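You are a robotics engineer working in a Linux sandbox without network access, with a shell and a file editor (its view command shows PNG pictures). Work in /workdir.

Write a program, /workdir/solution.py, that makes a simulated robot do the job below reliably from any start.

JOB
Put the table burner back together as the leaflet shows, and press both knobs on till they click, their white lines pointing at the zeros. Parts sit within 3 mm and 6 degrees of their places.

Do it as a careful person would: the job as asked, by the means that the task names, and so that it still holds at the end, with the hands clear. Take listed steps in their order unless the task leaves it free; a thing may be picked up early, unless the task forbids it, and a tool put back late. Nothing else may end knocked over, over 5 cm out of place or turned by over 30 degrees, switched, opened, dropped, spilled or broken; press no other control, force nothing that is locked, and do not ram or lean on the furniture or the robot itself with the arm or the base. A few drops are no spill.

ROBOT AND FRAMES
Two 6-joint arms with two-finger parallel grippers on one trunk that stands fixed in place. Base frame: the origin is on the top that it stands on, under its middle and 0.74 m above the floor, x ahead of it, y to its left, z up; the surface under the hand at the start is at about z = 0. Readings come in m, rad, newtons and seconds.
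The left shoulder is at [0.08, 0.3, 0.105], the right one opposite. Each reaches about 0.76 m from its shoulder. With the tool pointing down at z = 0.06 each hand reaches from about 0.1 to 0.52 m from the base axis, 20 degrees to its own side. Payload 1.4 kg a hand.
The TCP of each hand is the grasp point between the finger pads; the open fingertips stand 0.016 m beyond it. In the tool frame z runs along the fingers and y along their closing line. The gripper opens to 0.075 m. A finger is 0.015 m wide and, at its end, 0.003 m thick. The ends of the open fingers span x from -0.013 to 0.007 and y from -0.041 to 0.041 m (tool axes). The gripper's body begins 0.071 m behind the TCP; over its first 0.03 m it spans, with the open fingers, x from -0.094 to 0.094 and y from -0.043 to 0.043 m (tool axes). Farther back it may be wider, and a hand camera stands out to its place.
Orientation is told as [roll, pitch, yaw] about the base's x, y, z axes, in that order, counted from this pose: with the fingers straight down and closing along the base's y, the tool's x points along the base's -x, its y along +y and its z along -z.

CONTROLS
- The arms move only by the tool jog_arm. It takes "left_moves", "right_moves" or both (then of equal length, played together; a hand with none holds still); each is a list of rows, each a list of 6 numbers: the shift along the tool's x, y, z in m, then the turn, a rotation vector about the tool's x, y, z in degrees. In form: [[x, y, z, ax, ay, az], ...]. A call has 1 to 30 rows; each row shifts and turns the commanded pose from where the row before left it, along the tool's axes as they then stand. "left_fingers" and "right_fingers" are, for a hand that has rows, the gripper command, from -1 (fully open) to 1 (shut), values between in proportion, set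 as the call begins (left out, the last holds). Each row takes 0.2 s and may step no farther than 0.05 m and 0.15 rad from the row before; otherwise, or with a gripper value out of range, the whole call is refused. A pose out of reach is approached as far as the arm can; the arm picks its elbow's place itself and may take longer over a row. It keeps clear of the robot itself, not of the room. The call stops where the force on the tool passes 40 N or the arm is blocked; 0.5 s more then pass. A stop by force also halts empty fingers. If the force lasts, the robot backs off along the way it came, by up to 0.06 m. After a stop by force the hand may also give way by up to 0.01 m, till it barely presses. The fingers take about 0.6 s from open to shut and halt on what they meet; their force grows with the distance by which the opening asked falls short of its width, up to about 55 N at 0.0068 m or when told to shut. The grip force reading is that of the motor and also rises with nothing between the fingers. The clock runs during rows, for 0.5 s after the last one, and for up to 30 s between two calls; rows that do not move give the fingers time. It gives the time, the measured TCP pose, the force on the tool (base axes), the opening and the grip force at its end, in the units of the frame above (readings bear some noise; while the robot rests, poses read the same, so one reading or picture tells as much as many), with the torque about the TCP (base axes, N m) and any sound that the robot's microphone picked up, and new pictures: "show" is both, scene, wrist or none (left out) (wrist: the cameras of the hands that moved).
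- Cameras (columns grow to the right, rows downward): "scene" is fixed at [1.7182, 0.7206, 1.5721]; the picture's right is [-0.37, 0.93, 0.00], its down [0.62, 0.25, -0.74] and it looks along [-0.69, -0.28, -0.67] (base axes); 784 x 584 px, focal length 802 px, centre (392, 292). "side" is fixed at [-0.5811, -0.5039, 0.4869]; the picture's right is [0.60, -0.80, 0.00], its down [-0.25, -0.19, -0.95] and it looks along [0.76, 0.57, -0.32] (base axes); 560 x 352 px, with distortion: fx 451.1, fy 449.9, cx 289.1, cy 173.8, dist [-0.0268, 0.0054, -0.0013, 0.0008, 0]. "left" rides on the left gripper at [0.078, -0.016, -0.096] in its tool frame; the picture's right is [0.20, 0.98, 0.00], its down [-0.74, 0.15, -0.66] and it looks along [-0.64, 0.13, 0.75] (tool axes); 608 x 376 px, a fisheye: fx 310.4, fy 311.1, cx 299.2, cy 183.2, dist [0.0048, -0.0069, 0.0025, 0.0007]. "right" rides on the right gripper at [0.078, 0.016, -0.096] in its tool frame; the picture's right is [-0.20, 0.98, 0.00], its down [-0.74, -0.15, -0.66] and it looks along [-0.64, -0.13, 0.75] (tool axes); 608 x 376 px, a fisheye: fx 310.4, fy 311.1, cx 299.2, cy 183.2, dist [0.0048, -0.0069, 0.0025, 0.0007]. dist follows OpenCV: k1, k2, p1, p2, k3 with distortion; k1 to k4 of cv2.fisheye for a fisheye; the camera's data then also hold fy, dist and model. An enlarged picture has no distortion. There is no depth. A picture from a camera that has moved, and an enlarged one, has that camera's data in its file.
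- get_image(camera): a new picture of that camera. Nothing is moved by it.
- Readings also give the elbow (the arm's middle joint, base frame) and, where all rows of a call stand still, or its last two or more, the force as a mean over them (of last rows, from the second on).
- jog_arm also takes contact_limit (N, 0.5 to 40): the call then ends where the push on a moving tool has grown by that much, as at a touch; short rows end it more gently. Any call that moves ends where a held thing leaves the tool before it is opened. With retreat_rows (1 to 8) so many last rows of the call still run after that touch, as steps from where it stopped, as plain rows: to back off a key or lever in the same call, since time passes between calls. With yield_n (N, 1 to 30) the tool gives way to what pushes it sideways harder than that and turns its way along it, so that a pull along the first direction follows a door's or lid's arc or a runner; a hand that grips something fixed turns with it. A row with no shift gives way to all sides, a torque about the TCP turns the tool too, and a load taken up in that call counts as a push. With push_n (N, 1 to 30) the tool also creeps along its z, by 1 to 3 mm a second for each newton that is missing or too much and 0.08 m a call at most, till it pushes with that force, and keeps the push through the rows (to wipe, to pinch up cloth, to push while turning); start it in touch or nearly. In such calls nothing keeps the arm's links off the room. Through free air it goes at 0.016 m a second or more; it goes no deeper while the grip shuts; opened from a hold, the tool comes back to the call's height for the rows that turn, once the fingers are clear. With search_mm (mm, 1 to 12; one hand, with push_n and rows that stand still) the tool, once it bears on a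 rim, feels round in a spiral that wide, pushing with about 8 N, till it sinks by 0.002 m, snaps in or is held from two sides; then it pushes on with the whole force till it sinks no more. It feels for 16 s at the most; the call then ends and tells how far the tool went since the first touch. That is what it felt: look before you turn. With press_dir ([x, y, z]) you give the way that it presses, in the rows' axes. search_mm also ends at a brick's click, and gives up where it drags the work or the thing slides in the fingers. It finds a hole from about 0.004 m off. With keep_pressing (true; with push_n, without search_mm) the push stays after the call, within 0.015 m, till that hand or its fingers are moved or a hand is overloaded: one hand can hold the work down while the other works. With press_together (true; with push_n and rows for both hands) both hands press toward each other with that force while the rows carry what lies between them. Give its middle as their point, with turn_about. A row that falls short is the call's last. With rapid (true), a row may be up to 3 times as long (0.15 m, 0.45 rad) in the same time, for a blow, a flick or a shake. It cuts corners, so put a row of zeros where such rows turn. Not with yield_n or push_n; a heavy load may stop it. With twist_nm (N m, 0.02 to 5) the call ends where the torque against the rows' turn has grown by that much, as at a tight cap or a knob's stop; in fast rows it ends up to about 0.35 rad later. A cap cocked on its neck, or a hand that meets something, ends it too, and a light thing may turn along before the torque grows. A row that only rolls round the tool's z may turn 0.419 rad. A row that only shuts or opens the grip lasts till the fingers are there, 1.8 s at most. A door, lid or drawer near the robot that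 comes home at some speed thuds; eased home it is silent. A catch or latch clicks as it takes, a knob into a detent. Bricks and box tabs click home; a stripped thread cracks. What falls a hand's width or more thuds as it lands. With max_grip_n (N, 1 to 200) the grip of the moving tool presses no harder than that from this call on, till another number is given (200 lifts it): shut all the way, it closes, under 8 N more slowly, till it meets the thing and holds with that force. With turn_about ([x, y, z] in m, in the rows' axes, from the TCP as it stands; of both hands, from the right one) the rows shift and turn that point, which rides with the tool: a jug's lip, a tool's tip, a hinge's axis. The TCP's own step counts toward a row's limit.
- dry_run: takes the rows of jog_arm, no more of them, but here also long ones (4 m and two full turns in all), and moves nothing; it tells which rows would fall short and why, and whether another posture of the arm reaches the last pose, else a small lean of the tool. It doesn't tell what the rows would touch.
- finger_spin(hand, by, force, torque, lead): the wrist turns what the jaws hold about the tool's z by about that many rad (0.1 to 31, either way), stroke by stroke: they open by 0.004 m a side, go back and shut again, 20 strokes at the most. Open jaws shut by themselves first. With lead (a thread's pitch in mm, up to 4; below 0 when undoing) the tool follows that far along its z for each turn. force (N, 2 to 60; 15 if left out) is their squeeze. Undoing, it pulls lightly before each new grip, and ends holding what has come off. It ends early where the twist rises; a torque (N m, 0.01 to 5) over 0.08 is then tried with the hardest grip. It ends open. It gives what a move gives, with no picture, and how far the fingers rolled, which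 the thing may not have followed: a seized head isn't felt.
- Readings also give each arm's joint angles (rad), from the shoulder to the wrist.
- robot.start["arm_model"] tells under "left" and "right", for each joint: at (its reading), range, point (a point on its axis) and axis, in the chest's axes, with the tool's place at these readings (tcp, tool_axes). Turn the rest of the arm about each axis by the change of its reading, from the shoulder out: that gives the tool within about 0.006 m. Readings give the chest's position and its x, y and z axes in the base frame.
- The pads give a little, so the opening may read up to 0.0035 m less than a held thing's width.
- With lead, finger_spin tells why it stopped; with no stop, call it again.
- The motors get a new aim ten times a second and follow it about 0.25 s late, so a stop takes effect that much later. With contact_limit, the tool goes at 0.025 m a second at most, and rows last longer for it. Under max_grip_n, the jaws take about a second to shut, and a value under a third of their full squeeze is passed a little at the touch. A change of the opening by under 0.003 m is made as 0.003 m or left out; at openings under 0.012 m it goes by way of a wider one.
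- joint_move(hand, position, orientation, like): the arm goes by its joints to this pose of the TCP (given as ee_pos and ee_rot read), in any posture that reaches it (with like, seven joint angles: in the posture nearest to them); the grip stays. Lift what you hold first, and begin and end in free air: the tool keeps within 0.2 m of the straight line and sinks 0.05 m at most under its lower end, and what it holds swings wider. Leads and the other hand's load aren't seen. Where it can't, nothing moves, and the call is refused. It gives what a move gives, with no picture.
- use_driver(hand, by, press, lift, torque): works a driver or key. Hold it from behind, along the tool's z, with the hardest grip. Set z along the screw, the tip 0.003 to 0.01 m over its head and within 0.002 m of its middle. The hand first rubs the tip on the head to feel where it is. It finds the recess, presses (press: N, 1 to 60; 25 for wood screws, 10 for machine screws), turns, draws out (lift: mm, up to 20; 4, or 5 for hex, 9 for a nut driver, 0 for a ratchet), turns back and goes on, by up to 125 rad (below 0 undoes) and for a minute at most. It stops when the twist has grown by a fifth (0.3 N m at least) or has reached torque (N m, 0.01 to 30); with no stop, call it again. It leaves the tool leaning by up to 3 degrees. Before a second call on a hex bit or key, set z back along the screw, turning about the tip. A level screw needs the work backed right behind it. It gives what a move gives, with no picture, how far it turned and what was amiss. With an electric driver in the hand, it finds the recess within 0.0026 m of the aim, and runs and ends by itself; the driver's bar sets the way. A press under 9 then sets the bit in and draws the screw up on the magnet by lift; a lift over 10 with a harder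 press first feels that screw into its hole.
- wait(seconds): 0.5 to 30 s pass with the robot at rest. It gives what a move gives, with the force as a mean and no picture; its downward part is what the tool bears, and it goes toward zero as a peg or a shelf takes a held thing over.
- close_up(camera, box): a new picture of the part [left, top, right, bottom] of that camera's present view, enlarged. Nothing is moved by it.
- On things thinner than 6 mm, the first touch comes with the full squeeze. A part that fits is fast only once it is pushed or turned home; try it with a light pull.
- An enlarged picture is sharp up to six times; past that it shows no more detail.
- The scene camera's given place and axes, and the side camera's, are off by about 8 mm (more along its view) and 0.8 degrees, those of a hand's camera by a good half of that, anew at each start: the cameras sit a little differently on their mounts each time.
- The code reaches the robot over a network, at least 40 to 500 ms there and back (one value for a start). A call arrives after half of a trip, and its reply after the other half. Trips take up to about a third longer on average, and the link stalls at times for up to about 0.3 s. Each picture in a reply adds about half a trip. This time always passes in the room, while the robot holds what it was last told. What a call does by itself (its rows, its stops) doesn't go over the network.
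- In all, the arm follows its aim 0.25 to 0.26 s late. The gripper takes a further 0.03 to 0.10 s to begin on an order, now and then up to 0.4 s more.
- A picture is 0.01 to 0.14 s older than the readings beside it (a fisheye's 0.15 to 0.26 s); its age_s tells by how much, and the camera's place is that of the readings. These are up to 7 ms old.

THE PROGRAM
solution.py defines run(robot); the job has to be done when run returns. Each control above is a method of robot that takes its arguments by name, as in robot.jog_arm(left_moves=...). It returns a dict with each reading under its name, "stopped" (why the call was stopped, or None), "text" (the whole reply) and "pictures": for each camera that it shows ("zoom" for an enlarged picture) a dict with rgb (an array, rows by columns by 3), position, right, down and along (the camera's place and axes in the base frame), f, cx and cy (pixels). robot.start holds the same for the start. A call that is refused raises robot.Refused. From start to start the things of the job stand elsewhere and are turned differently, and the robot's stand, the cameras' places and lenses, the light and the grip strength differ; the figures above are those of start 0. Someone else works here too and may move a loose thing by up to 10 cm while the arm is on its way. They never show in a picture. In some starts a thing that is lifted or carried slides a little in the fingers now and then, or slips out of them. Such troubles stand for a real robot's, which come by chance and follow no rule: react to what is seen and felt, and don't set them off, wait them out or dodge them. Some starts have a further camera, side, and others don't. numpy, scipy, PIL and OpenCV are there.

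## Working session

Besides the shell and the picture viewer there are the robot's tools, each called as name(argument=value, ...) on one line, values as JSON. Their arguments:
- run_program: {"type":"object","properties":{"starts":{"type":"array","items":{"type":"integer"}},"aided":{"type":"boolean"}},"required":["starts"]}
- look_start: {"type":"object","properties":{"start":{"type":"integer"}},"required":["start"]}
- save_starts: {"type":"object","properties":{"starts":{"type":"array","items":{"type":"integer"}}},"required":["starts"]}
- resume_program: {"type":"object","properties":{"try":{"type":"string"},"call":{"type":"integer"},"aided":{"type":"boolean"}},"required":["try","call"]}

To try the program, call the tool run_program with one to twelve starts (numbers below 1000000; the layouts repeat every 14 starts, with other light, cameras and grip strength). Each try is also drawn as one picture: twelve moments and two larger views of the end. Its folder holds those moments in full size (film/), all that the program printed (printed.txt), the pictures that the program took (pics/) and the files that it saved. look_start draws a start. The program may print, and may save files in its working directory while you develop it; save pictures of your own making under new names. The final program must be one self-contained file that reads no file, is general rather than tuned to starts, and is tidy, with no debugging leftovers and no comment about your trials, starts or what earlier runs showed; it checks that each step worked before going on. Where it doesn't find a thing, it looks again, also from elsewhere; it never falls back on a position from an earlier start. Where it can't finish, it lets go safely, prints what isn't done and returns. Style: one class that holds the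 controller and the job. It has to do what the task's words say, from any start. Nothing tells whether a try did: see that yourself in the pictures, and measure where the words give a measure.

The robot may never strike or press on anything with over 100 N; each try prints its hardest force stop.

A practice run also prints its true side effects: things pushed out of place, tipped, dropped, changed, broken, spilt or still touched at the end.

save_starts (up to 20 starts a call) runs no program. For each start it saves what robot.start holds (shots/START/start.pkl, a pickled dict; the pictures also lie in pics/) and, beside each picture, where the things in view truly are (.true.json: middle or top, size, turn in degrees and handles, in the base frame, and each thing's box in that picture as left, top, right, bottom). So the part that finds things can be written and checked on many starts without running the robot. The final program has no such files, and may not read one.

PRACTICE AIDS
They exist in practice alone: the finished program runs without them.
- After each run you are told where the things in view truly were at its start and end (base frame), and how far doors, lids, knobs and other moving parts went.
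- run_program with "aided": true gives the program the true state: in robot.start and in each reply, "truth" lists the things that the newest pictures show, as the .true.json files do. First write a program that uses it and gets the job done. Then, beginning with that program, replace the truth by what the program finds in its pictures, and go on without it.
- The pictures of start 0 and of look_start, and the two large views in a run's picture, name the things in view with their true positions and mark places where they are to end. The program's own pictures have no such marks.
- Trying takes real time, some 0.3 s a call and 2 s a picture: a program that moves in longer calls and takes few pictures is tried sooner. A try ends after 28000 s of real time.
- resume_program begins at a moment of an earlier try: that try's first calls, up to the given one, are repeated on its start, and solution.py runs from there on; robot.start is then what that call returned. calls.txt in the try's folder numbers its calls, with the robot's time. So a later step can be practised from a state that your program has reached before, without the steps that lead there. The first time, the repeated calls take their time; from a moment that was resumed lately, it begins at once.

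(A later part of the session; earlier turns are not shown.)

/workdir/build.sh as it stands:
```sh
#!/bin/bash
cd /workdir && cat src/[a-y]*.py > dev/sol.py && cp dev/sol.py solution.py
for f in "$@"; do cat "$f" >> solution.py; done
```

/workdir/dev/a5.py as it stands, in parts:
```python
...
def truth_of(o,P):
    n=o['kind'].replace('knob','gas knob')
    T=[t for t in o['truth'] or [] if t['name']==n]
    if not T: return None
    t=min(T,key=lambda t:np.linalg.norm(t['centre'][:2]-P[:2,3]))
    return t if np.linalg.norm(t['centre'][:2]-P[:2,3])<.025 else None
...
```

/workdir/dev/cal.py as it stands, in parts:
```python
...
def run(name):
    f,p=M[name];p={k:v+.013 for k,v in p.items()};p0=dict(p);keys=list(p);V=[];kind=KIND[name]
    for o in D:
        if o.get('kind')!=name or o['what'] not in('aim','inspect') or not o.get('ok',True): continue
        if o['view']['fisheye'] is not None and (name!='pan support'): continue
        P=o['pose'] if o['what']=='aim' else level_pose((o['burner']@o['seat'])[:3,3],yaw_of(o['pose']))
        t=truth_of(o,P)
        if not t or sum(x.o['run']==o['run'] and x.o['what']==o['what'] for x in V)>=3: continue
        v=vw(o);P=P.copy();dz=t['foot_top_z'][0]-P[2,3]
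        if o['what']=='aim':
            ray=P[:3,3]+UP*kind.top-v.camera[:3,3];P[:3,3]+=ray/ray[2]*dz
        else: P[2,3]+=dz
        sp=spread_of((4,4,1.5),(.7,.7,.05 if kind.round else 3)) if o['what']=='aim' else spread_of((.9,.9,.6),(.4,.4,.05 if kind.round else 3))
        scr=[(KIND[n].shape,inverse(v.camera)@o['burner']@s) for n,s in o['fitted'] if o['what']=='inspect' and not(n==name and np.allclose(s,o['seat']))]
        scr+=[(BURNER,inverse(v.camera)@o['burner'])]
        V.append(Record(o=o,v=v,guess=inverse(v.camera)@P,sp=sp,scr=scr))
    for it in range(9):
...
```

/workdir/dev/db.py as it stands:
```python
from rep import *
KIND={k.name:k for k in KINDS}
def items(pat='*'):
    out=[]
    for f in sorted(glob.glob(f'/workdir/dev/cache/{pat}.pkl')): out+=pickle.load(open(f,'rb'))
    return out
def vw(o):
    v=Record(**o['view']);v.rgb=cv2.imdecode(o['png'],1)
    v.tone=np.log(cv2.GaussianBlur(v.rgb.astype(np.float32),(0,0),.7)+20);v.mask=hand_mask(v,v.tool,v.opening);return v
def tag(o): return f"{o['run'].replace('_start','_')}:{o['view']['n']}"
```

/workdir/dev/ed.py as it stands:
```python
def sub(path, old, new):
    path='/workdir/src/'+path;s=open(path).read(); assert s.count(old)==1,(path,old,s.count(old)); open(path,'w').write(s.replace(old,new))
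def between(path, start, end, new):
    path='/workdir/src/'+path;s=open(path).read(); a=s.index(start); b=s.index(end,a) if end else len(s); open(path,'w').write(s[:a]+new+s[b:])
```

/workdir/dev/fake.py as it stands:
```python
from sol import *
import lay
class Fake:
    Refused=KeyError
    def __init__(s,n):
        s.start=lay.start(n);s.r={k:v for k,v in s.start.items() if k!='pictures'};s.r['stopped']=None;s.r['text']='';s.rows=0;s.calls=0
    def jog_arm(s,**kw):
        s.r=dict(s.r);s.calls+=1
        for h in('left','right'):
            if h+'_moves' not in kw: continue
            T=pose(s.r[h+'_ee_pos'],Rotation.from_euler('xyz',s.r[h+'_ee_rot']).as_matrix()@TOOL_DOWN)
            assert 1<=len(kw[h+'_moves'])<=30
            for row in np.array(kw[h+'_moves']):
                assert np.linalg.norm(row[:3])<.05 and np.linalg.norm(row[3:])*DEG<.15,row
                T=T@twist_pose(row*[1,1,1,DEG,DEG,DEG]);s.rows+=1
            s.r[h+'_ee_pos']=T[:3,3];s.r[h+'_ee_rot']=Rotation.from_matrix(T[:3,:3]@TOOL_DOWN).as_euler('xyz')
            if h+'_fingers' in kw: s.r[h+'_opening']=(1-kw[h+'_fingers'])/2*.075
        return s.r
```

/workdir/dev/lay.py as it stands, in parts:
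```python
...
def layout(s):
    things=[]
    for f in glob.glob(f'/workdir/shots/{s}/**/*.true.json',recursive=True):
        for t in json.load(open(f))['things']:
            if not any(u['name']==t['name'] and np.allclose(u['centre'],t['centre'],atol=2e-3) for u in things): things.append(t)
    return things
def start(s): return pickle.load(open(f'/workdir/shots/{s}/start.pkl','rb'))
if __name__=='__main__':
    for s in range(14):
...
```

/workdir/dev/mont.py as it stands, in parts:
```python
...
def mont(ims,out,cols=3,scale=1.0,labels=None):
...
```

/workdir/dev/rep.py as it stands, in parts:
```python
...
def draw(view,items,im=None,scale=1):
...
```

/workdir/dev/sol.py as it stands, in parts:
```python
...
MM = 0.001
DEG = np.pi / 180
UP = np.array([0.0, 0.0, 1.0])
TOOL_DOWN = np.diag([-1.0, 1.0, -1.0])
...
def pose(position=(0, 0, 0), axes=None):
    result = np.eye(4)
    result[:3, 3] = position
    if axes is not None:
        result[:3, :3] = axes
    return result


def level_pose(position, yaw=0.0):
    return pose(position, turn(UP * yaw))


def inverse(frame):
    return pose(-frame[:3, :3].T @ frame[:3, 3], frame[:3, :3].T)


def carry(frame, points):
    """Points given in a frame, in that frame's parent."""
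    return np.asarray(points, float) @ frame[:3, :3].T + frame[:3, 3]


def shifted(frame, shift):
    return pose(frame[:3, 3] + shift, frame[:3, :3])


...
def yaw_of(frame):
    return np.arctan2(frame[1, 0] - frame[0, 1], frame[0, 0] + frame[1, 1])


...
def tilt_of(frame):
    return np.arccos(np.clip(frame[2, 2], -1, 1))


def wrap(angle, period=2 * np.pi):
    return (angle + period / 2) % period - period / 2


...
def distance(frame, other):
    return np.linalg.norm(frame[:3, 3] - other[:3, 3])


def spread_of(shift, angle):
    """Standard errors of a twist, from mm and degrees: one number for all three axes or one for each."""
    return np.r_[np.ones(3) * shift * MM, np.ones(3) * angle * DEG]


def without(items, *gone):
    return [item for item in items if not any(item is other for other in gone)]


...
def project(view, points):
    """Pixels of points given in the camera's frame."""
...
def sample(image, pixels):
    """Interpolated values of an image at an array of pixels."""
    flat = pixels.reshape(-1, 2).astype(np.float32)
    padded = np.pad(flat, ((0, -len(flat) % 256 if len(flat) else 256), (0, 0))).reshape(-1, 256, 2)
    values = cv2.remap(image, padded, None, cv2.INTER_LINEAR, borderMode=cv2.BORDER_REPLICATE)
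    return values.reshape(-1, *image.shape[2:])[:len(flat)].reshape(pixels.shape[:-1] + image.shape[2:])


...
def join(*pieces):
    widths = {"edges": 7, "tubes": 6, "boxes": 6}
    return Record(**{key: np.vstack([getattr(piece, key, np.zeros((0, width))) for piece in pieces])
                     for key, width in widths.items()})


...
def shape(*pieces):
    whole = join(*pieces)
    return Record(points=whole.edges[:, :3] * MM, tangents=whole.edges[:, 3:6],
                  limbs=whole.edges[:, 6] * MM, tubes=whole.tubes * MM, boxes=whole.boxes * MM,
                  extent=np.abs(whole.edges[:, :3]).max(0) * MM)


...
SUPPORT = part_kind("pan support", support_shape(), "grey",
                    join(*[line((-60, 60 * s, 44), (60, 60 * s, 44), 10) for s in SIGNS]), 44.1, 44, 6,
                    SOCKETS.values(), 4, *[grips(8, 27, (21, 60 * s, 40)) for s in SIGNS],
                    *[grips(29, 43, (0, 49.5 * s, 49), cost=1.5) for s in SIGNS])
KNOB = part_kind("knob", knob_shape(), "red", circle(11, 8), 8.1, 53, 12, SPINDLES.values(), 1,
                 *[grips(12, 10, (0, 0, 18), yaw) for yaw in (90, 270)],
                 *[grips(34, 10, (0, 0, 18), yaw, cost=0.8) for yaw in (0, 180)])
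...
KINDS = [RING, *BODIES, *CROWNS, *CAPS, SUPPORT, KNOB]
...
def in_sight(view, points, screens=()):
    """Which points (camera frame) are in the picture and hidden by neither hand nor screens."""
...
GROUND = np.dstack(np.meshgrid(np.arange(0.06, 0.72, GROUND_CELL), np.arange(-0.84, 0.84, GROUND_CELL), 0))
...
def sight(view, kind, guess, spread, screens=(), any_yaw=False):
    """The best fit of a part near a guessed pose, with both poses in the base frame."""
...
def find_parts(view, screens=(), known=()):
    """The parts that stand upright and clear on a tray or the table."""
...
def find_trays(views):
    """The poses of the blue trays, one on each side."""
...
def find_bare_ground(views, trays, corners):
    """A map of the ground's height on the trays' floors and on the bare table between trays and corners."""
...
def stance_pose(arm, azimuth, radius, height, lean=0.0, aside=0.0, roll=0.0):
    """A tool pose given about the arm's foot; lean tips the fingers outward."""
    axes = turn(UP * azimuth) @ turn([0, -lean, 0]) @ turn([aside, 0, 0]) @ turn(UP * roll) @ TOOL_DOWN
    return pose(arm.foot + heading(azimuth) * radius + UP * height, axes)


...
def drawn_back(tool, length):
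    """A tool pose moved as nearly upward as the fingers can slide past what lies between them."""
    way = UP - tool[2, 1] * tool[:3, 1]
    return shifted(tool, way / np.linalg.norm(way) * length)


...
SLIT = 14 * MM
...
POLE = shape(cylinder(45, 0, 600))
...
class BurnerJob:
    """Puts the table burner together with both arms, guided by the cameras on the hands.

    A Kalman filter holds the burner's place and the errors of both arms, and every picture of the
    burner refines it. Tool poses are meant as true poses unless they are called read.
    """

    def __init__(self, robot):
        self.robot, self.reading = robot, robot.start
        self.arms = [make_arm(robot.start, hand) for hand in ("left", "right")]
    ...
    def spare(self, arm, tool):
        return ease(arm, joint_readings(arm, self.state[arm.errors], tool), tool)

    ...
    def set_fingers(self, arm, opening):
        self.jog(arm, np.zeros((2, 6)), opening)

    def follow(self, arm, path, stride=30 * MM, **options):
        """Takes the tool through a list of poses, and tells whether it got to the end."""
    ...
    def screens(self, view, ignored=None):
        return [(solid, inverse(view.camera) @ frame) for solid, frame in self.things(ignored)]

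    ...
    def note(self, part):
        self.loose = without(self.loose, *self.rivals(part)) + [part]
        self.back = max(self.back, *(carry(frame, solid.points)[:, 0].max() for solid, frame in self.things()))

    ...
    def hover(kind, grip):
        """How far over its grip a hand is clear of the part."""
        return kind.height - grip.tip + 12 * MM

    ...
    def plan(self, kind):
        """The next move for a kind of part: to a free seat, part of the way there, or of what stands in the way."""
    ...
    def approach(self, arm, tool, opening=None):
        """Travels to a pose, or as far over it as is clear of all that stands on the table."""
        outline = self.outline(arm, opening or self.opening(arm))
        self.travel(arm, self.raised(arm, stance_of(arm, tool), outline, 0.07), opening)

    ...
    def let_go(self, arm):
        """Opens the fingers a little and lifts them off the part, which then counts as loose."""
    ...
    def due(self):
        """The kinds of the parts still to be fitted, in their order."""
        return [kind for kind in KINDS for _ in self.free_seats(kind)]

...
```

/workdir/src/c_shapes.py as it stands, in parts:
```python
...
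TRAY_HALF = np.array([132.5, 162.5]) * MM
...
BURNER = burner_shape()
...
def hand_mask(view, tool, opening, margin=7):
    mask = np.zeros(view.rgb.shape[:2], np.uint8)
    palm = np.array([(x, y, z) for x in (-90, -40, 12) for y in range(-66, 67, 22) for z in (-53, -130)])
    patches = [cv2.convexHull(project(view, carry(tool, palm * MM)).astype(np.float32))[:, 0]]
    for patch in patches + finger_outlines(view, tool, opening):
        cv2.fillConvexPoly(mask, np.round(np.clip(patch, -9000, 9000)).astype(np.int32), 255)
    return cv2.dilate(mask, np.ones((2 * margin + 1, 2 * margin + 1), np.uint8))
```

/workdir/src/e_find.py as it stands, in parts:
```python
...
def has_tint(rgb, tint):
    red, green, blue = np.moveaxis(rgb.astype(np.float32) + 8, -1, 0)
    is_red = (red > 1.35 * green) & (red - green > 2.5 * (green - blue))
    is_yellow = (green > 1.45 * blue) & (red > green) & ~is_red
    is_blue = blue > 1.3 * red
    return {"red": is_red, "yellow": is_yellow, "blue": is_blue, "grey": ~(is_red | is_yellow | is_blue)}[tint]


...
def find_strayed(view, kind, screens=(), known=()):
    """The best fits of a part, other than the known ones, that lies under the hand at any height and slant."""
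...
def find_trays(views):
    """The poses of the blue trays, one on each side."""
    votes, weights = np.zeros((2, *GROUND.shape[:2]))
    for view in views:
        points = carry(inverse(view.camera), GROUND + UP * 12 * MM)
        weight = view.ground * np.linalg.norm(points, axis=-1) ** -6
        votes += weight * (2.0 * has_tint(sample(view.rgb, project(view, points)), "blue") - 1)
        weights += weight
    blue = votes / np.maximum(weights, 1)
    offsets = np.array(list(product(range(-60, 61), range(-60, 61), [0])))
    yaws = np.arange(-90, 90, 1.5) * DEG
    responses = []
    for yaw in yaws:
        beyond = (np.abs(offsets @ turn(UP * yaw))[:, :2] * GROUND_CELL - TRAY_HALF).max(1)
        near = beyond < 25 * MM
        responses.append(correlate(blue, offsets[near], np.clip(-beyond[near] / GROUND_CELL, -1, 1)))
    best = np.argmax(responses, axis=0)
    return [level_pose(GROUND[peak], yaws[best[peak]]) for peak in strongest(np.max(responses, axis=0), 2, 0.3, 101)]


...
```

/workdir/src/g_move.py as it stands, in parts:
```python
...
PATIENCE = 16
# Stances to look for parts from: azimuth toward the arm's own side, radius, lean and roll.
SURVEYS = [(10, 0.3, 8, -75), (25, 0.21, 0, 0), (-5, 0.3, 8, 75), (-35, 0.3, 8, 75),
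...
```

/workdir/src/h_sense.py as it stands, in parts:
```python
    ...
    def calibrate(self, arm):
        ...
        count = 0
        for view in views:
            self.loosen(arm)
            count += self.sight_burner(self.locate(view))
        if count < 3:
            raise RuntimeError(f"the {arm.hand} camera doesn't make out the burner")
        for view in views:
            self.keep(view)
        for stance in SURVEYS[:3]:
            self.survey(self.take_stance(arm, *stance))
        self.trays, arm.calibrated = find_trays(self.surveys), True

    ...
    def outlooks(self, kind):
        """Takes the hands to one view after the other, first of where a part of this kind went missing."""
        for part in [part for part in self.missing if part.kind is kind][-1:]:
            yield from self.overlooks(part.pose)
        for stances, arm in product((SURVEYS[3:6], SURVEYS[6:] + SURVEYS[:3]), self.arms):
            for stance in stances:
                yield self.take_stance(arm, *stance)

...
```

```bash
cd /workdir/dev; cat lay.py | head -20; cat > t6.py <<'EOF'
"""Offline planner test with perfect sight. usage: t6.py N[:mod] ..."""
from fake import *
import sol
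import time,sys
NAMES={k.name:k for k in KINDS};NAMES['gas knob']=KNOB
def short(k): return ''.join(w[:2] for w in k.name.split() if w not in('burner','flame'))
def make(n):
    r=Fake(n);job=BurnerJob(r);T=lay.layout(n)
    b=[t for t in T if t['name']=='table burner'][0];job.state[:3]=*b['centre'][:2],b['yaw']*DEG
    job.trays=[level_pose((*t['centre'][:2],0),(t['yaw']+(0 if t['size'][0]<t['size'][1] else 90))*DEG) for t in T if 'tray' in t['name']]
    v=Record(tone=np.zeros((8,8,3),np.float32),camera=pose((0,0,1),TOOL_DOWN),fisheye=None,centre=np.array([4,4.]),focal=np.array([1,1.]),ground=np.ones(GROUND.shape[:2],bool))
    job.surveys=[v]
    for t in T:
        if t['name'] in NAMES: job.note(Record(kind=NAMES[t['name']],pose=level_pose((*t['centre'][:2],t['foot_top_z'][0]),t['yaw']*DEG),merit=1))
    return r,job
def play(r,job,disturb=None):
    out=[]
    try:
      while job.due() and len(out)<30:
            if disturb: disturb(job,out)
            m=job.plan(job.due()[0]);a=m.arm;kind=m.part.kind
            out.append(f"{short(kind)}{a.hand[0].upper()}{round(tilt_of(m.pick@pose(axes=TOOL_DOWN))/DEG)}:{m.cost:.1f}"+('w' if kind in(KNOB,SUPPORT) and m.grip.width>.02 else ''))
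            job.approach(a,drawn_back(m.pick,job.hover(kind,m.grip)+.015),m.grip.opening);job.follow(a,[m.pick]);a.load,a.grip,a.hold=m.part,m.grip,m.grip.hold;job.loose=without(job.loose,m.part);job.set_fingers(a,m.grip.width)
            job.approach(a,shifted(m.place,UP*(kind.depth+.02)));job.follow(a,[m.place]);p=job.let_go(a)
            if m.seat is None: out[-1]+='>(%d,%d,%d)'%tuple(p.pose[:3,3]/MM)
            else: p.seat=m.seat;job.fitted.append(p);job.loose=without(job.loose,p)
    except Exception as e:
        import traceback;out.append('FAIL '+repr(e)+('' if isinstance(e,RuntimeError) else traceback.format_exc()[-700:]))
    return out
if __name__=='__main__':
  for n in map(int,sys.argv[1:]):
    t0=time.time();r,job=make(n);out=play(r,job)
    print(n,' '.join(out),f'rows {r.rows} {time.time()-t0:.0f}s',flush=True)
EOF
export OMP_NUM_THREADS=1 OPENBLAS_NUM_THREADS=1; cd ..; ./build.sh; cd dev; (timeout 550 python t6.py 0 1 2 3 4 5 6 > o1.txt 2>&1 &); timeout 550 python t6.py 7 8 9 10 11 12 13 > o2.txt 2>&1; sleep 5; cat o1.txt o2.txt
```

```text
import pickle,json,glob
import numpy as np
def layout(s):
    things=[]
    for f in glob.glob(f'/workdir/shots/{s}/**/*.true.json',recursive=True):
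        for t in json.load(open(f))['things']:
            if not any(u['name']==t['name'] and np.allclose(u['centre'],t['centre'],atol=2e-3) for u in things): things.append(t)
    return things
def start(s): return pickle.load(open(f'/workdir/shots/{s}/start.pkl','rb'))
if __name__=='__main__':
    for s in range(14):
        T=layout(s)
        out=[]
        for t in sorted(T,key=lambda t:(t['centre'][1]<0,t['name'])):
            n=''.join(w[:2] for w in t['name'].split())
            c=t['centre']
            out.append(f"{n}({c[0]:.2f},{c[1]:.2f}"+(f",{t['yaw']:.0f}" if n in('tabu','pasu','gakn','lebutr','ributr') else '')+")")
        print(s,len(T),' '.join(out))
    print({t['name']:t['size'] for t in T})
0 drriL9:0.7 drriR9:0.8 laboL0:0.9 smboR12:1.7 lacrL26:4.5 smcrL0:1.0 lacaL0:0.9 smcaR11:1.8 pasuL6:1.0 pasuR0:1.3 knR6:1.0 knL0:2.0 rows 1070 8s
1 drriR9:0.8 drriL9:0.8 laboL0:1.3 smboR0:1.1 lacrR11:2.2 smcrL0:0.9 lacaL0:1.4 smcaR0:1.0 pasuR6:1.1 pasuL6:1.3 knL0:1.0 knR12:3.1w rows 1092 9s
2 drriR9:0.8 drriL9:0.8 laboL0:1.4 smboR0:1.2 lacrR12:1.6 smcrL0:0.9 lacaL12:1.6 smcaR0:1.2 pasuL6:0.9 pasuR0:1.1 knL0:1.4 knR0:2.7>(155,-84,0) knL0:0.9 rows 1204 15s
3 drriL9:0.7 drriR9:0.8 laboL0:1.5 smboR12:2.0 lacrR0:3.4>(107,-23,0) lacrL12:1.6 smcrL0:0.9 lacaL12:1.6 smcaR11:2.4 pasuL6:1.6 pasuR12:2.1 knL0:1.1 knL26:5.8 rows 1169 14s
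4 drriL9:0.8 drriR9:0.8 laboL0:1.2 smboR0:1.1 lacrR0:1.2 smcrL0:0.9 lacaL0:1.3 smcaR0:1.0 pasuL6:1.0 pasuR6:1.3 knL0:1.7 knR11:3.5w rows 1186 9s
5 drriR9:0.8 drriL9:0.8 laboL0:1.2 smboR0:1.1 lacrR22:3.7 smcrL0:1.2 lacaL0:1.2 smcaR0:1.0 pasuR0:0.9 pasuL0:1.1 knR0:0.9 knL0:1.5 rows 988 8s
6 drriR9:0.8 drriL9:0.8 laboL0:1.0 smboR11:2.3 lacrR0:0.9 smcrL0:1.0 lacaL0:0.9 smcaR11:2.1 pasuL6:1.0 pasuR6:1.0 knR6:1.7 knL11:3.7w rows 1093 9s
7 drriR9:0.7 drriL9:0.9 laboL12:1.8 smboR0:1.0 lacrR0:1.3 smcrL11:2.1 lacaL11:1.8 smcaR0:0.9 pasuR6:1.0 pasuL0:2.1 knR0:2.0w knL0:2.5w rows 1092 10s
8 drriL9:0.7 drriR9:0.8 laboL0:1.2 smboR0:1.1 lacrR11:2.2 smcrL0:0.9 lacaL0:1.2 smcaR0:1.0 pasuR6:1.0 pasuL6:1.2 knR12:1.8 knL0:2.0 rows 1095 8s
9 drriL9:0.8 drriR9:0.9 laboL0:2.8>(143,59,0) laboR0:0.9 smboR0:1.1 lacrR0:0.9 smcrL0:1.2 lacaR22:3.9 smcaR0:0.9 pasuR6:1.3 pasuL6:1.3 knR0:1.9w knL0:2.7>(107,71,0) knR6:1.0 rows 1321 19s
10 drriL9:0.7 drriR9:0.8 laboL0:1.0 smboR0:1.6 lacrR0:2.9>(131,59,0) lacrL0:1.0 smcrL0:1.2 lacaL0:1.0 smcaR12:1.6 pasuL6:1.2 pasuR6:1.5 knL0:1.1 knR11:2.7 rows 1188 12s
11 drriR9:0.8 drriL9:0.8 laboL0:1.2 smboR0:1.1 lacrR11:2.0 smcrL0:0.9 lacaL0:1.1 smcaR0:0.9 pasuR0:1.0 pasuL0:1.0 knL0:1.0 knR0:2.7w rows 1068 9s
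12 drriL9:0.7 drriR9:0.8 laboL0:1.1 smboR0:1.2 lacrR12:1.7 smcrL0:0.9 lacaL0:1.1 smcaR0:1.2 pasuR0:1.1 pasuL6:1.2 knL0:2.4w knR0:2.7>(191,-60,0) knL0:1.0 rows 1255 15s
13 drriR9:0.8 drriL9:0.8 laboL0:1.3 smboR0:1.0 lacrR12:1.5 smcrL0:0.9 lacaL12:1.6 smcaR0:1.1 pasuR0:0.9 pasuL6:1.4 knL6:2.7w knR17:2.9 rows 1036 8s
```

View /workdir/start0/pics/000_scene.png

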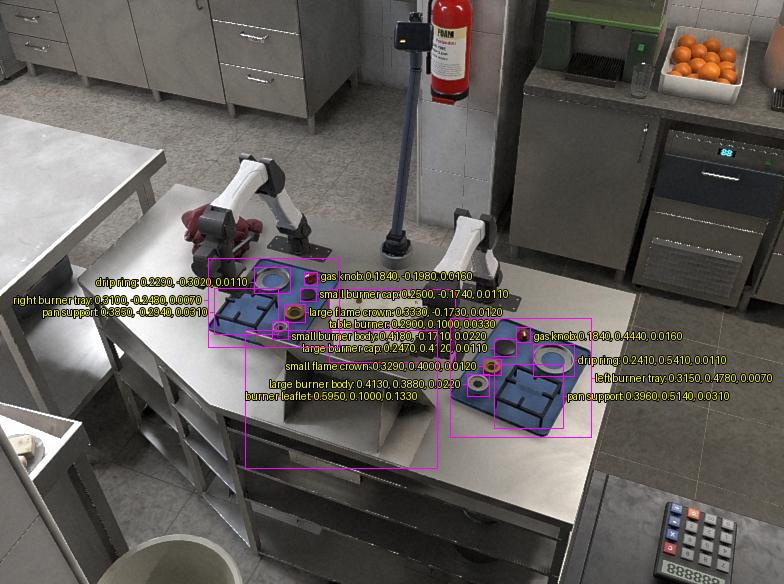

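```bash
cd /workdir/dev; ls cache; cat a5.py; cat mont.py; ls ../runs
```

```text
010_start0.pkl
010_start1.pkl
010_start13.pkl
010_start3.pkl
010_start5.pkl
010_start6.pkl
010_start7.pkl
010_start9.pkl
from db import *
D=items()
def truth_of(o,P):
    n=o['kind'].replace('knob','gas knob')
    T=[t for t in o['truth'] or [] if t['name']==n]
    if not T: return None
    t=min(T,key=lambda t:np.linalg.norm(t['centre'][:2]-P[:2,3]))
    return t if np.linalg.norm(t['centre'][:2]-P[:2,3])<.025 else None
if __name__=='__main__':
  for k in KIND:
    s=''
    for o in D:
        if o['what']=='aim' and o['kind']==k and o['ok'] and o['view']['fisheye'] is None:
            t=truth_of(o,o['pose'])
            if t: s+=f" {o['run'][9:]}{o['view']['hand'][0]}:{(o['pose'][2,3]-t['foot_top_z'][0])*1000:.1f}"
    print(k,s)
import sys,glob
from PIL import Image,ImageDraw
import numpy as np
def mont(ims,out,cols=3,scale=1.0,labels=None):
    ims=[Image.open(i) if isinstance(i,str) else Image.fromarray(i) if isinstance(i,np.ndarray) else i for i in ims]
    ims=[i.convert('RGB').resize((int(i.width*scale),int(i.height*scale)),Image.LANCZOS) for i in ims]
    w=max(i.width for i in ims);h=max(i.height for i in ims)
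    cols=min(cols,len(ims))
    W=Image.new('RGB',(w*cols,h*((len(ims)+cols-1)//cols)))
    for k,im in enumerate(ims):
        if labels: ImageDraw.Draw(im).text((3,3),str(labels[k]),fill=(255,255,0))
        W.paste(im,((k%cols)*w,(k//cols)*h))
    W.save(out)
if __name__=='__main__':
    out,cols,scale=sys.argv[1],int(sys.argv[2]),float(sys.argv[3])
    fs=sys.argv[4:]
    mont(fs,out,cols,scale,[f.split('/')[-1] for f in fs])
002_start13
003_start13
004_start13
005_start13
006_start2
006_start7
007_start2
008_start1
008_start4
008_start9
009_start13
009_start2
010_start0
010_start1
010_start13
010_start3
010_start5
010_start6
010_start7
010_start9
```

```bash
cd /workdir/dev; cat > t7.py <<'EOF'
"""find_parts / find_trays / find_bare_ground on cached survey views."""
from db import *
import lay,sys
from t6 import NAMES,short
ims=[]
for n in map(int,sys.argv[1:]):
    D=[o for o in items(f'010_start{n}') if o['what']=='survey'];T=lay.layout(n)
    first=[o for o in D if not o['fitted']][:7]
    b=[t for t in T if t['name']=='table burner'][0]
    G=first[-1]['burner']@inverse(level_pose((*b['centre'][:2],0),b['yaw']*DEG))
    truth=[(NAMES[t['name']],G@level_pose((*t['centre'][:2],t['foot_top_z'][0]),t['yaw']*DEG)) for t in T if t['name'] in NAMES]
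    V=[];good={};bad=[];t0=time.time()
    for o in first:
        v=vw(o);scr=[(POLE,inverse(v.camera)),(BURNER,inverse(v.camera)@o['burner'])]
        p=carry(inverse(v.camera),GROUND);v.ground=np.linalg.norm(p,axis=-1)<.5;v.ground[v.ground]=in_sight(v,p[v.ground],scr);V.append(v)
        for f in find_parts(v,scr):
            d,i=min((distance(P,f.pose),i) for i,(k,P) in enumerate(truth) if k is f.kind)
            if d<.015: good.setdefault(i,[]).append(round(f.score,2))
            else: bad.append((o['view']['n'],short(f.kind),round(f.score,2),round(f.merit),min((round(distance(P,f.pose)/MM),short(k)) for k,P in truth)))
    t1=time.time();trays=find_trays(V);t2=time.time()
    tt=[G@level_pose((*t['centre'][:2],0),t['yaw']*DEG) for t in T if 'tray' in t['name']]
    print(n,len(V),'views',f'{(t1-t0)/len(V):.1f}s/view','missed',[short(k) for i,(k,P) in enumerate(truth) if i not in good],'bad',bad)
    print('   trays',f'{t2-t1:.1f}s',[min((round(distance(a,b)/MM,1),round(wrap(yaw_of(a)-yaw_of(b),np.pi)/DEG,1)) for b in tt) for a in trays])
    H=find_bare_ground(V,trays,[(0.06,.3,0),(.06,-.3,0)])
    im=np.zeros((*H.shape,3),np.uint8);w=np.zeros(H.shape)
    for v in V:
        p=carry(inverse(v.camera),GROUND);ww=v.ground/np.linalg.norm(p,axis=-1);c=sample(v.rgb,project(v,p));im[ww>w]=c[ww>w];w=np.maximum(w,ww)
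    im[H==0]=im[H==0]*.6+(0,100,0);im[H>0]=im[H>0]*.7+(70,0,0)
    ims.append(np.ascontiguousarray(im.transpose(1,0,2)[::-1,::-1]))
mont(ims,'o.png',2,1.5,sys.argv[1:])
EOF
export OMP_NUM_THREADS=1 OPENBLAS_NUM_THREADS=1; python t7.py 0 1 3 5 6 7 9 13
```

```text
0 7 views 1.5s/view missed ['pasu', 'smbo'] bad [(33, 'labo', np.float64(0.5), 37, (20, 'laca')), (66, 'smbo', np.float64(0.47), 26, (29, 'smca'))]
   trays 0.6s [(np.float64(3.7), np.float64(0.5)), (np.float64(5.4), np.float64(-1.0))]
1 7 views 1.6s/view missed [] bad [(24, 'smca', np.float64(0.57), 13, (31, 'labo')), (30, 'laca', np.float64(0.69), 35, (9, 'drri'))]
   trays 0.6s [(np.float64(4.6), np.float64(1.6)), (np.float64(10.4), np.float64(0.6))]
3 7 views 1.5s/view missed ['pasu'] bad [(30, 'laca', np.float64(0.66), 32, (5, 'drri'))]
   trays 0.6s [(np.float64(6.9), np.float64(0.1)), (np.float64(3.4), np.float64(-1.4))]
5 7 views 1.5s/view missed ['pasu'] bad [(63, 'laca', np.float64(0.7), 36, (6, 'drri'))]
   trays 0.6s [(np.float64(2.0), np.float64(-0.2)), (np.float64(0.5), np.float64(0.3))]
6 7 views 1.5s/view missed [] bad [(30, 'laca', np.float64(0.69), 35, (6, 'drri')), (30, 'laca', np.float64(0.55), 23, (13, 'labo')), (63, 'laca', np.float64(0.69), 35, (9, 'drri')), (68, 'drri', np.float64(0.74), 115, (48, 'drri'))]
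   trays 0.6s [(np.float64(5.4), np.float64(-0.5)), (np.float64(7.0), np.float64(-1.0))]
7 7 views 1.4s/view missed [] bad [(39, 'laca', np.float64(0.68), 34, (3, 'drri')), (39, 'laca', np.float64(0.68), 33, (11, 'labo')), (66, 'smca', np.float64(0.61), 24, (25, 'smbo'))]
   trays 0.6s [(np.float64(4.9), np.float64(-0.9)), (np.float64(7.2), np.float64(0.6))]
9 7 views 1.4s/view missed ['labo', 'pasu', 'kn'] bad [(36, 'laca', np.float64(0.78), 24, (18, 'laca')), (36, 'pasu', np.float64(0.77), 246, (15, 'pasu')), (63, 'smca', np.float64(0.65), 27, (23, 'smbo')), (66, 'laca', np.float64(0.67), 33, (5, 'drri'))]
   trays 0.6s [(np.float64(17.2), np.float64(-0.5)), (np.float64(2.8), np.float64(-0.5))]
13 7 views 1.5s/view missed ['pasu', 'smbo'] bad [(33, 'labo', np.float64(0.54), 42, (7, 'laca')), (33, 'laca', np.float64(0.62), 29, (3, 'drri'))]
   trays 0.6s [(np.float64(1.3), np.float64(-0.3))]
```

View /workdir/dev/o.png

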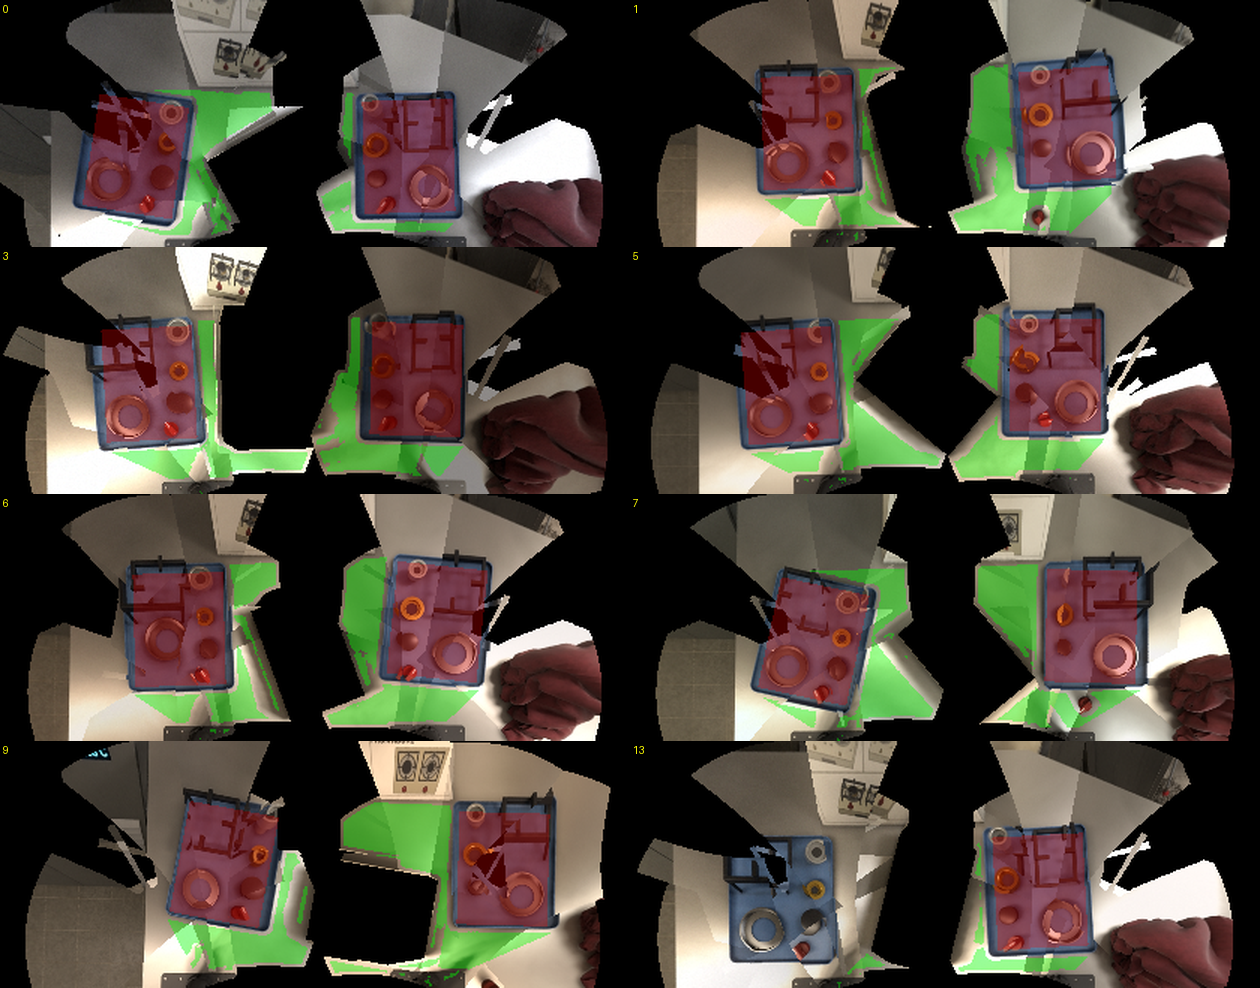

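```bash
cd /workdir/dev; cat > t8.py <<'EOF'
from db import *
import lay
for n in (0,1,3,5,6,7,9,13):
    D=[o for o in items(f'010_start{n}') if o['what']=='survey' and not o['fitted']][:6];T=lay.layout(n);s=''
    for o in D:
        v=vw(o);scr=[(POLE,inverse(v.camera)),(BURNER,inverse(v.camera)@o['burner'])]
        p=carry(inverse(v.camera),GROUND);g=np.linalg.norm(p,axis=-1)<.4;g[g]=in_sight(v,p[g],scr)
        c=sample(v.rgb,project(v,p)).astype(float)+8;r=c[...,2]/c[...,0]
        b=np.min([(np.abs(carry(inverse(level_pose(t['centre'],t['yaw']*DEG)),GROUND))[...,:2]-TRAY_HALF).max(-1) for t in T if 'tray' in t['name']],0)
        s+=f" {np.percentile(r[g&(b<-.01)],65):.2f}/{np.percentile(r[g&(b>.015)&(b<.06)],80):.2f}"
    print(n,s)
EOF
python t8.py; cat > t9.py <<'EOF'
from t6 import *
C=[(a,r,l,ro) for a in range(-75,66,10) for r,l,ro in((.21,0,0),(.26,0,0),(.3,8,0),(.3,8,75),(.3,8,-75),(.24,0,75),(.24,0,-75),(.36,8,75),(.36,8,-75),(.28,4,40),(.28,4,-40))]
cov=[];ok=np.ones(len(C),bool)
for n in range(14):
    r,job=make(n);M=np.zeros((len(C),len(job.loose)))
    for arm in job.arms:
        v=arm.lens;v.tool=inverse(arm.mount);v.mask=hand_mask(v,v.tool,SLIT)
        for i,(a,ra,l,ro) in enumerate(C):
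            t=stance_pose(arm,a*DEG*arm.side,ra,.16+l*MM,l*DEG,roll=ro*DEG*arm.side)
            if job.spare(arm,t)<.03: ok[i]=False
            v.camera=t@arm.mount
            for j,p in enumerate(job.loose):
                d=distance(p.pose,v.camera)
                if d<.38: M[i,j]=max(M[i,j],np.clip((in_sight(v,carry(inverse(v.camera)@p.pose,p.kind.hull[::3]),job.screens(v)[:2]).mean()-.7)/.25,0,1)*np.interp(d,(.28,.38),(.9,.4)))
    cov.append(M)
cov=np.hstack(cov)*ok[:,None];import pickle;pickle.dump((C,cov),open('cov.pkl','wb'))
for k in(3,4,5):
    best=None
    for seed in range(20):
        S=list(np.random.default_rng(seed).choice(len(C),k))
        for _ in range(4):
            for i in range(k):
                rest=np.prod(1-cov[S[:i]+S[i+1:]],0);S[i]=int(np.argmin(((rest*(1-cov))**2).sum(1)))
        m=np.prod(1-cov[S],0)
        if best is None or (m**2).sum()<best[0]: best=((m**2).sum(),sorted(C[i] for i in S),np.sort(m)[-6:].round(2))
    print(k,best)
print([C[i] for i in range(len(C)) if not ok[i]][:30])
EOF
export OMP_NUM_THREADS=1 OPENBLAS_NUM_THREADS=1; python t9.py
```

```text
0  1.69/0.97 1.68/1.00 1.47/0.95 1.71/0.97 1.81/1.03 1.74/1.01
1  1.40/0.80 1.44/0.79 1.30/0.83 1.70/0.90 1.71/0.97 1.55/0.93
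3  1.47/0.82 1.46/1.00 1.26/0.93 1.45/0.77 1.50/0.76 1.38/0.95
5  1.45/0.87 1.50/0.84 1.35/0.82 1.52/0.84 1.52/0.90 1.37/0.92
6  1.38/0.81 1.42/0.78 1.29/0.78 1.52/0.82 1.52/0.92 1.33/0.84
7  1.49/0.90 1.54/0.84 1.30/0.87 1.52/0.82 1.51/0.95 1.36/0.89
9  1.42/0.80 1.47/0.79 1.43/0.97 1.35/0.71 1.33/0.82 1.29/0.78
13  1.43/0.88 1.45/0.98 1.22/0.80 1.42/0.86 1.53/0.93 1.46/0.90
3 (np.float64(16.790622314300858), [(-5, 0.26, 0, 0), (5, 0.28, 4, 40), (15, 0.24, 0, -75)], array([0.69, 0.74, 1.  , 1.  , 1.  , 1.  ]))
4 (np.float64(7.701543183189672), [(-5, 0.28, 4, 40), (15, 0.24, 0, -75), (15, 0.28, 4, -40), (25, 0.26, 0, 0)], array([0.41, 0.41, 0.42, 0.46, 0.49, 1.  ]))
5 (np.float64(4.375700649576704), [(-25, 0.3, 8, 75), (5, 0.28, 4, -40), (5, 0.28, 4, 40), (25, 0.24, 0, -75), (25, 0.26, 0, 0)], array([0.36, 0.37, 0.41, 0.48, 0.61, 1.  ]))
[]
```

```bash
cd /workdir/dev; cat > /tmp/e.py <<'EOF'
from ed import *
sub('e_find.py','''    is_blue = blue > 1.3 * red
    return {"red": is_red, "yellow": is_yellow, "blue": is_blue, "grey": ~(is_red | is_yellow | is_blue)}[tint]''',
'''    return {"red": is_red, "yellow": is_yellow, "grey": ~(is_red | is_yellow | (blue > 1.3 * red))}[tint]''')
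sub('e_find.py','''        votes += weight * (2.0 * has_tint(sample(view.rgb, project(view, points)), "blue") - 1)
''','''        blueness = sample(view.tone, project(view, points)) @ [-1, 0, 1]
        votes += weight * np.clip(10 * blueness - 1, -1, 1)
''')
between('g_move.py','# Stances to look','\n\nclass','''# Stances to look from: azimuth toward the arm's own side, radius, lean and roll. The surveys cover
# the table between the arms and the trays, the sweeps what is left.
SURVEYS = [(-70, 0.21, 0, 0), (-5, 0.28, 4, 40), (25, 0.26, 0, 0), (15, 0.28, 4, -40), (15, 0.24, 0, -75)]
SWEEPS = [(-25, 0.3, 8, 75), (-45, 0.21, 0, 0), (-15, 0.21, 0, 0), (40, 0.22, 0, 90), (60, 0.21, 0, 0),
          (50, 0.27, 5, -75)]
''')
sub('h_sense.py','for stance in SURVEYS[:3]:','for stance in SURVEYS:')
sub('h_sense.py','product((SURVEYS[3:6], SURVEYS[6:] + SURVEYS[:3]), self.arms)','product((SURVEYS[::-1], SWEEPS), self.arms)')
EOF
python /tmp/e.py 2>&1 || PYTHONPATH=. python /tmp/e.py; cd ..; ./build.sh; cd dev; export OMP_NUM_THREADS=1 OPENBLAS_NUM_THREADS=1; python t7.py 9 13 | grep trays
cat > t10.py <<'EOF'
from db import *
D=[o for o in items('010_start7') if o['view']['n']>=268]
print([(o['what'],o['view']['n']) for o in D][:14])
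ims=[];V=[]
for o in [o for o in D if o['what']=='survey'][:6]:
    v=vw(o);B=o['burner']
    things=[(POLE,np.eye(4)),(BURNER,B)]+[(KIND[k].shape,B@s) for k,s in o['fitted']]+[(KIND[k].shape,p) for k,p in o['loose']]
    v.scr=[(s,inverse(v.camera)@f) for s,f in things]
    known=[B@s for k,s in o['fitted'] if k=='pan support']+[p for k,p in o['loose'] if k=='pan support']
    t=time.time();F=v.F=find_strayed(v,SUPPORT,v.scr,known);V.append(v)
    print(v.n,f'{time.time()-t:.1f}s',[((f.pose[:3,3]/MM).round().tolist(),round(tilt_of(f.pose)/DEG),round(float(f.score),2),round(f.merit)) for f in F])
    ims.append(draw(v,[(SUPPORT.shape,inverse(v.camera)@f.pose,(0,255,0)) for f in F[:1]]))
for a,b in permutations(V,2):
    for f in a.F:
        g=sight(b,SUPPORT,f.pose,spread_of(3,3),b.scr)
        if min(f.score,g.score)>.4: print(a.n,b.n,(f.pose[:3,3]/MM).round(),f'{f.score:.2f} {g.score:.2f} {distance(f.pose,g.pose)/MM:.1f}')
mont(ims,'o.png',2,1,[v.n for v in V])
EOF
python t10.py
```

```text
Traceback (most recent call last):
  File "/tmp/e.py", line 1, in <module>
    from ed import *
ModuleNotFoundError: No module named 'ed'
   trays 0.8s [(np.float64(2.8), np.float64(-0.5)), (np.float64(17.2), np.float64(-0.5))]
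   trays 0.7s [(np.float64(1.3), np.float64(-0.3)), (np.float64(7.9), np.float64(-0.3))]
[('survey', 272), ('survey', 275), ('survey', 278), ('survey', 281), ('survey', 284), ('survey', 289), ('survey', 292), ('survey', 295), ('survey', 298), ('survey', 303), ('survey', 306), ('survey', 309), ('survey', 312), ('survey', 315)]
272 37.7s [([341.0, -162.0, 26.0], 26, 0.76, 187), ([341.0, -162.0, 26.0], 26, 0.76, 187), ([351.0, -159.0, 22.0], 27, 0.57, 104), ([344.0, -164.0, 22.0], 22, 0.53, 88)]
275 39.0s [([347.0, -211.0, 34.0], 3, 0.43, 41), ([349.0, -226.0, 24.0], 21, 0.35, 17), ([349.0, -218.0, 44.0], 17, 0.33, 11), ([355.0, -223.0, 37.0], 18, 0.3, 1)]
278 37.6s [([311.0, -239.0, 85.0], 5, 0.3, -1), ([335.0, -234.0, 59.0], 14, 0.25, -18), ([138.0, -468.0, 29.0], 31, 0.24, -19), ([352.0, -235.0, 47.0], 24, 0.25, -21)]
281 38.3s [([340.0, -399.0, 53.0], 37, 0.4, 30), ([415.0, -171.0, 47.0], 17, 0.3, 1), ([413.0, -170.0, 53.0], 32, 0.26, -8), ([326.0, -294.0, 106.0], 39, 0.27, -13)]
284 37.8s [([341.0, -163.0, 26.0], 26, 0.7, 180), ([340.0, -162.0, 31.0], 27, 0.48, 79), ([340.0, -156.0, 38.0], 28, 0.44, 62), ([412.0, -31.0, 110.0], 14, 0.33, 14)]
289 35.4s [([397.0, 386.0, 20.0], 15, 0.31, 5), ([554.0, 393.0, 85.0], 16, 0.3, 1), ([327.0, 223.0, 105.0], 15, 0.28, -4), ([354.0, 218.0, 91.0], 22, 0.25, -8)]
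272 275 [ 341. -162.   26.] 0.76 0.70 2.6
272 275 [ 341. -162.   26.] 0.76 0.70 2.6
272 275 [ 351. -159.   22.] 0.57 0.69 10.7
272 275 [ 344. -164.   22.] 0.53 0.69 6.0
272 278 [ 341. -162.   26.] 0.76 0.80 1.7
272 278 [ 341. -162.   26.] 0.76 0.80 1.7
272 278 [ 351. -159.   22.] 0.57 0.79 8.0
272 278 [ 344. -164.   22.] 0.53 0.80 2.8
272 281 [ 341. -162.   26.] 0.76 0.55 0.5
272 281 [ 341. -162.   26.] 0.76 0.55 0.4
272 281 [ 351. -159.   22.] 0.57 0.49 9.9
272 281 [ 344. -164.   22.] 0.53 0.54 3.6
272 284 [ 341. -162.   26.] 0.76 0.71 0.8
272 284 [ 341. -162.   26.] 0.76 0.71 0.8
272 284 [ 351. -159.   22.] 0.57 0.46 9.4
272 284 [ 344. -164.   22.] 0.53 0.70 5.1
284 272 [ 341. -163.   26.] 0.70 0.76 0.8
284 272 [ 340. -162.   31.] 0.48 0.76 4.6
284 272 [ 340. -156.   38.] 0.44 0.76 13.3
284 275 [ 341. -163.   26.] 0.70 0.70 2.4
284 275 [ 340. -162.   31.] 0.48 0.70 2.9
284 275 [ 340. -156.   38.] 0.44 0.70 5.6
284 278 [ 341. -163.   26.] 0.70 0.80 1.4
284 278 [ 340. -162.   31.] 0.48 0.80 5.5
284 278 [ 340. -156.   38.] 0.44 0.80 13.7
284 281 [ 341. -163.   26.] 0.70 0.55 1.2
284 281 [ 340. -162.   31.] 0.48 0.54 2.7
284 281 [ 340. -156.   38.] 0.44 0.53 8.0
```

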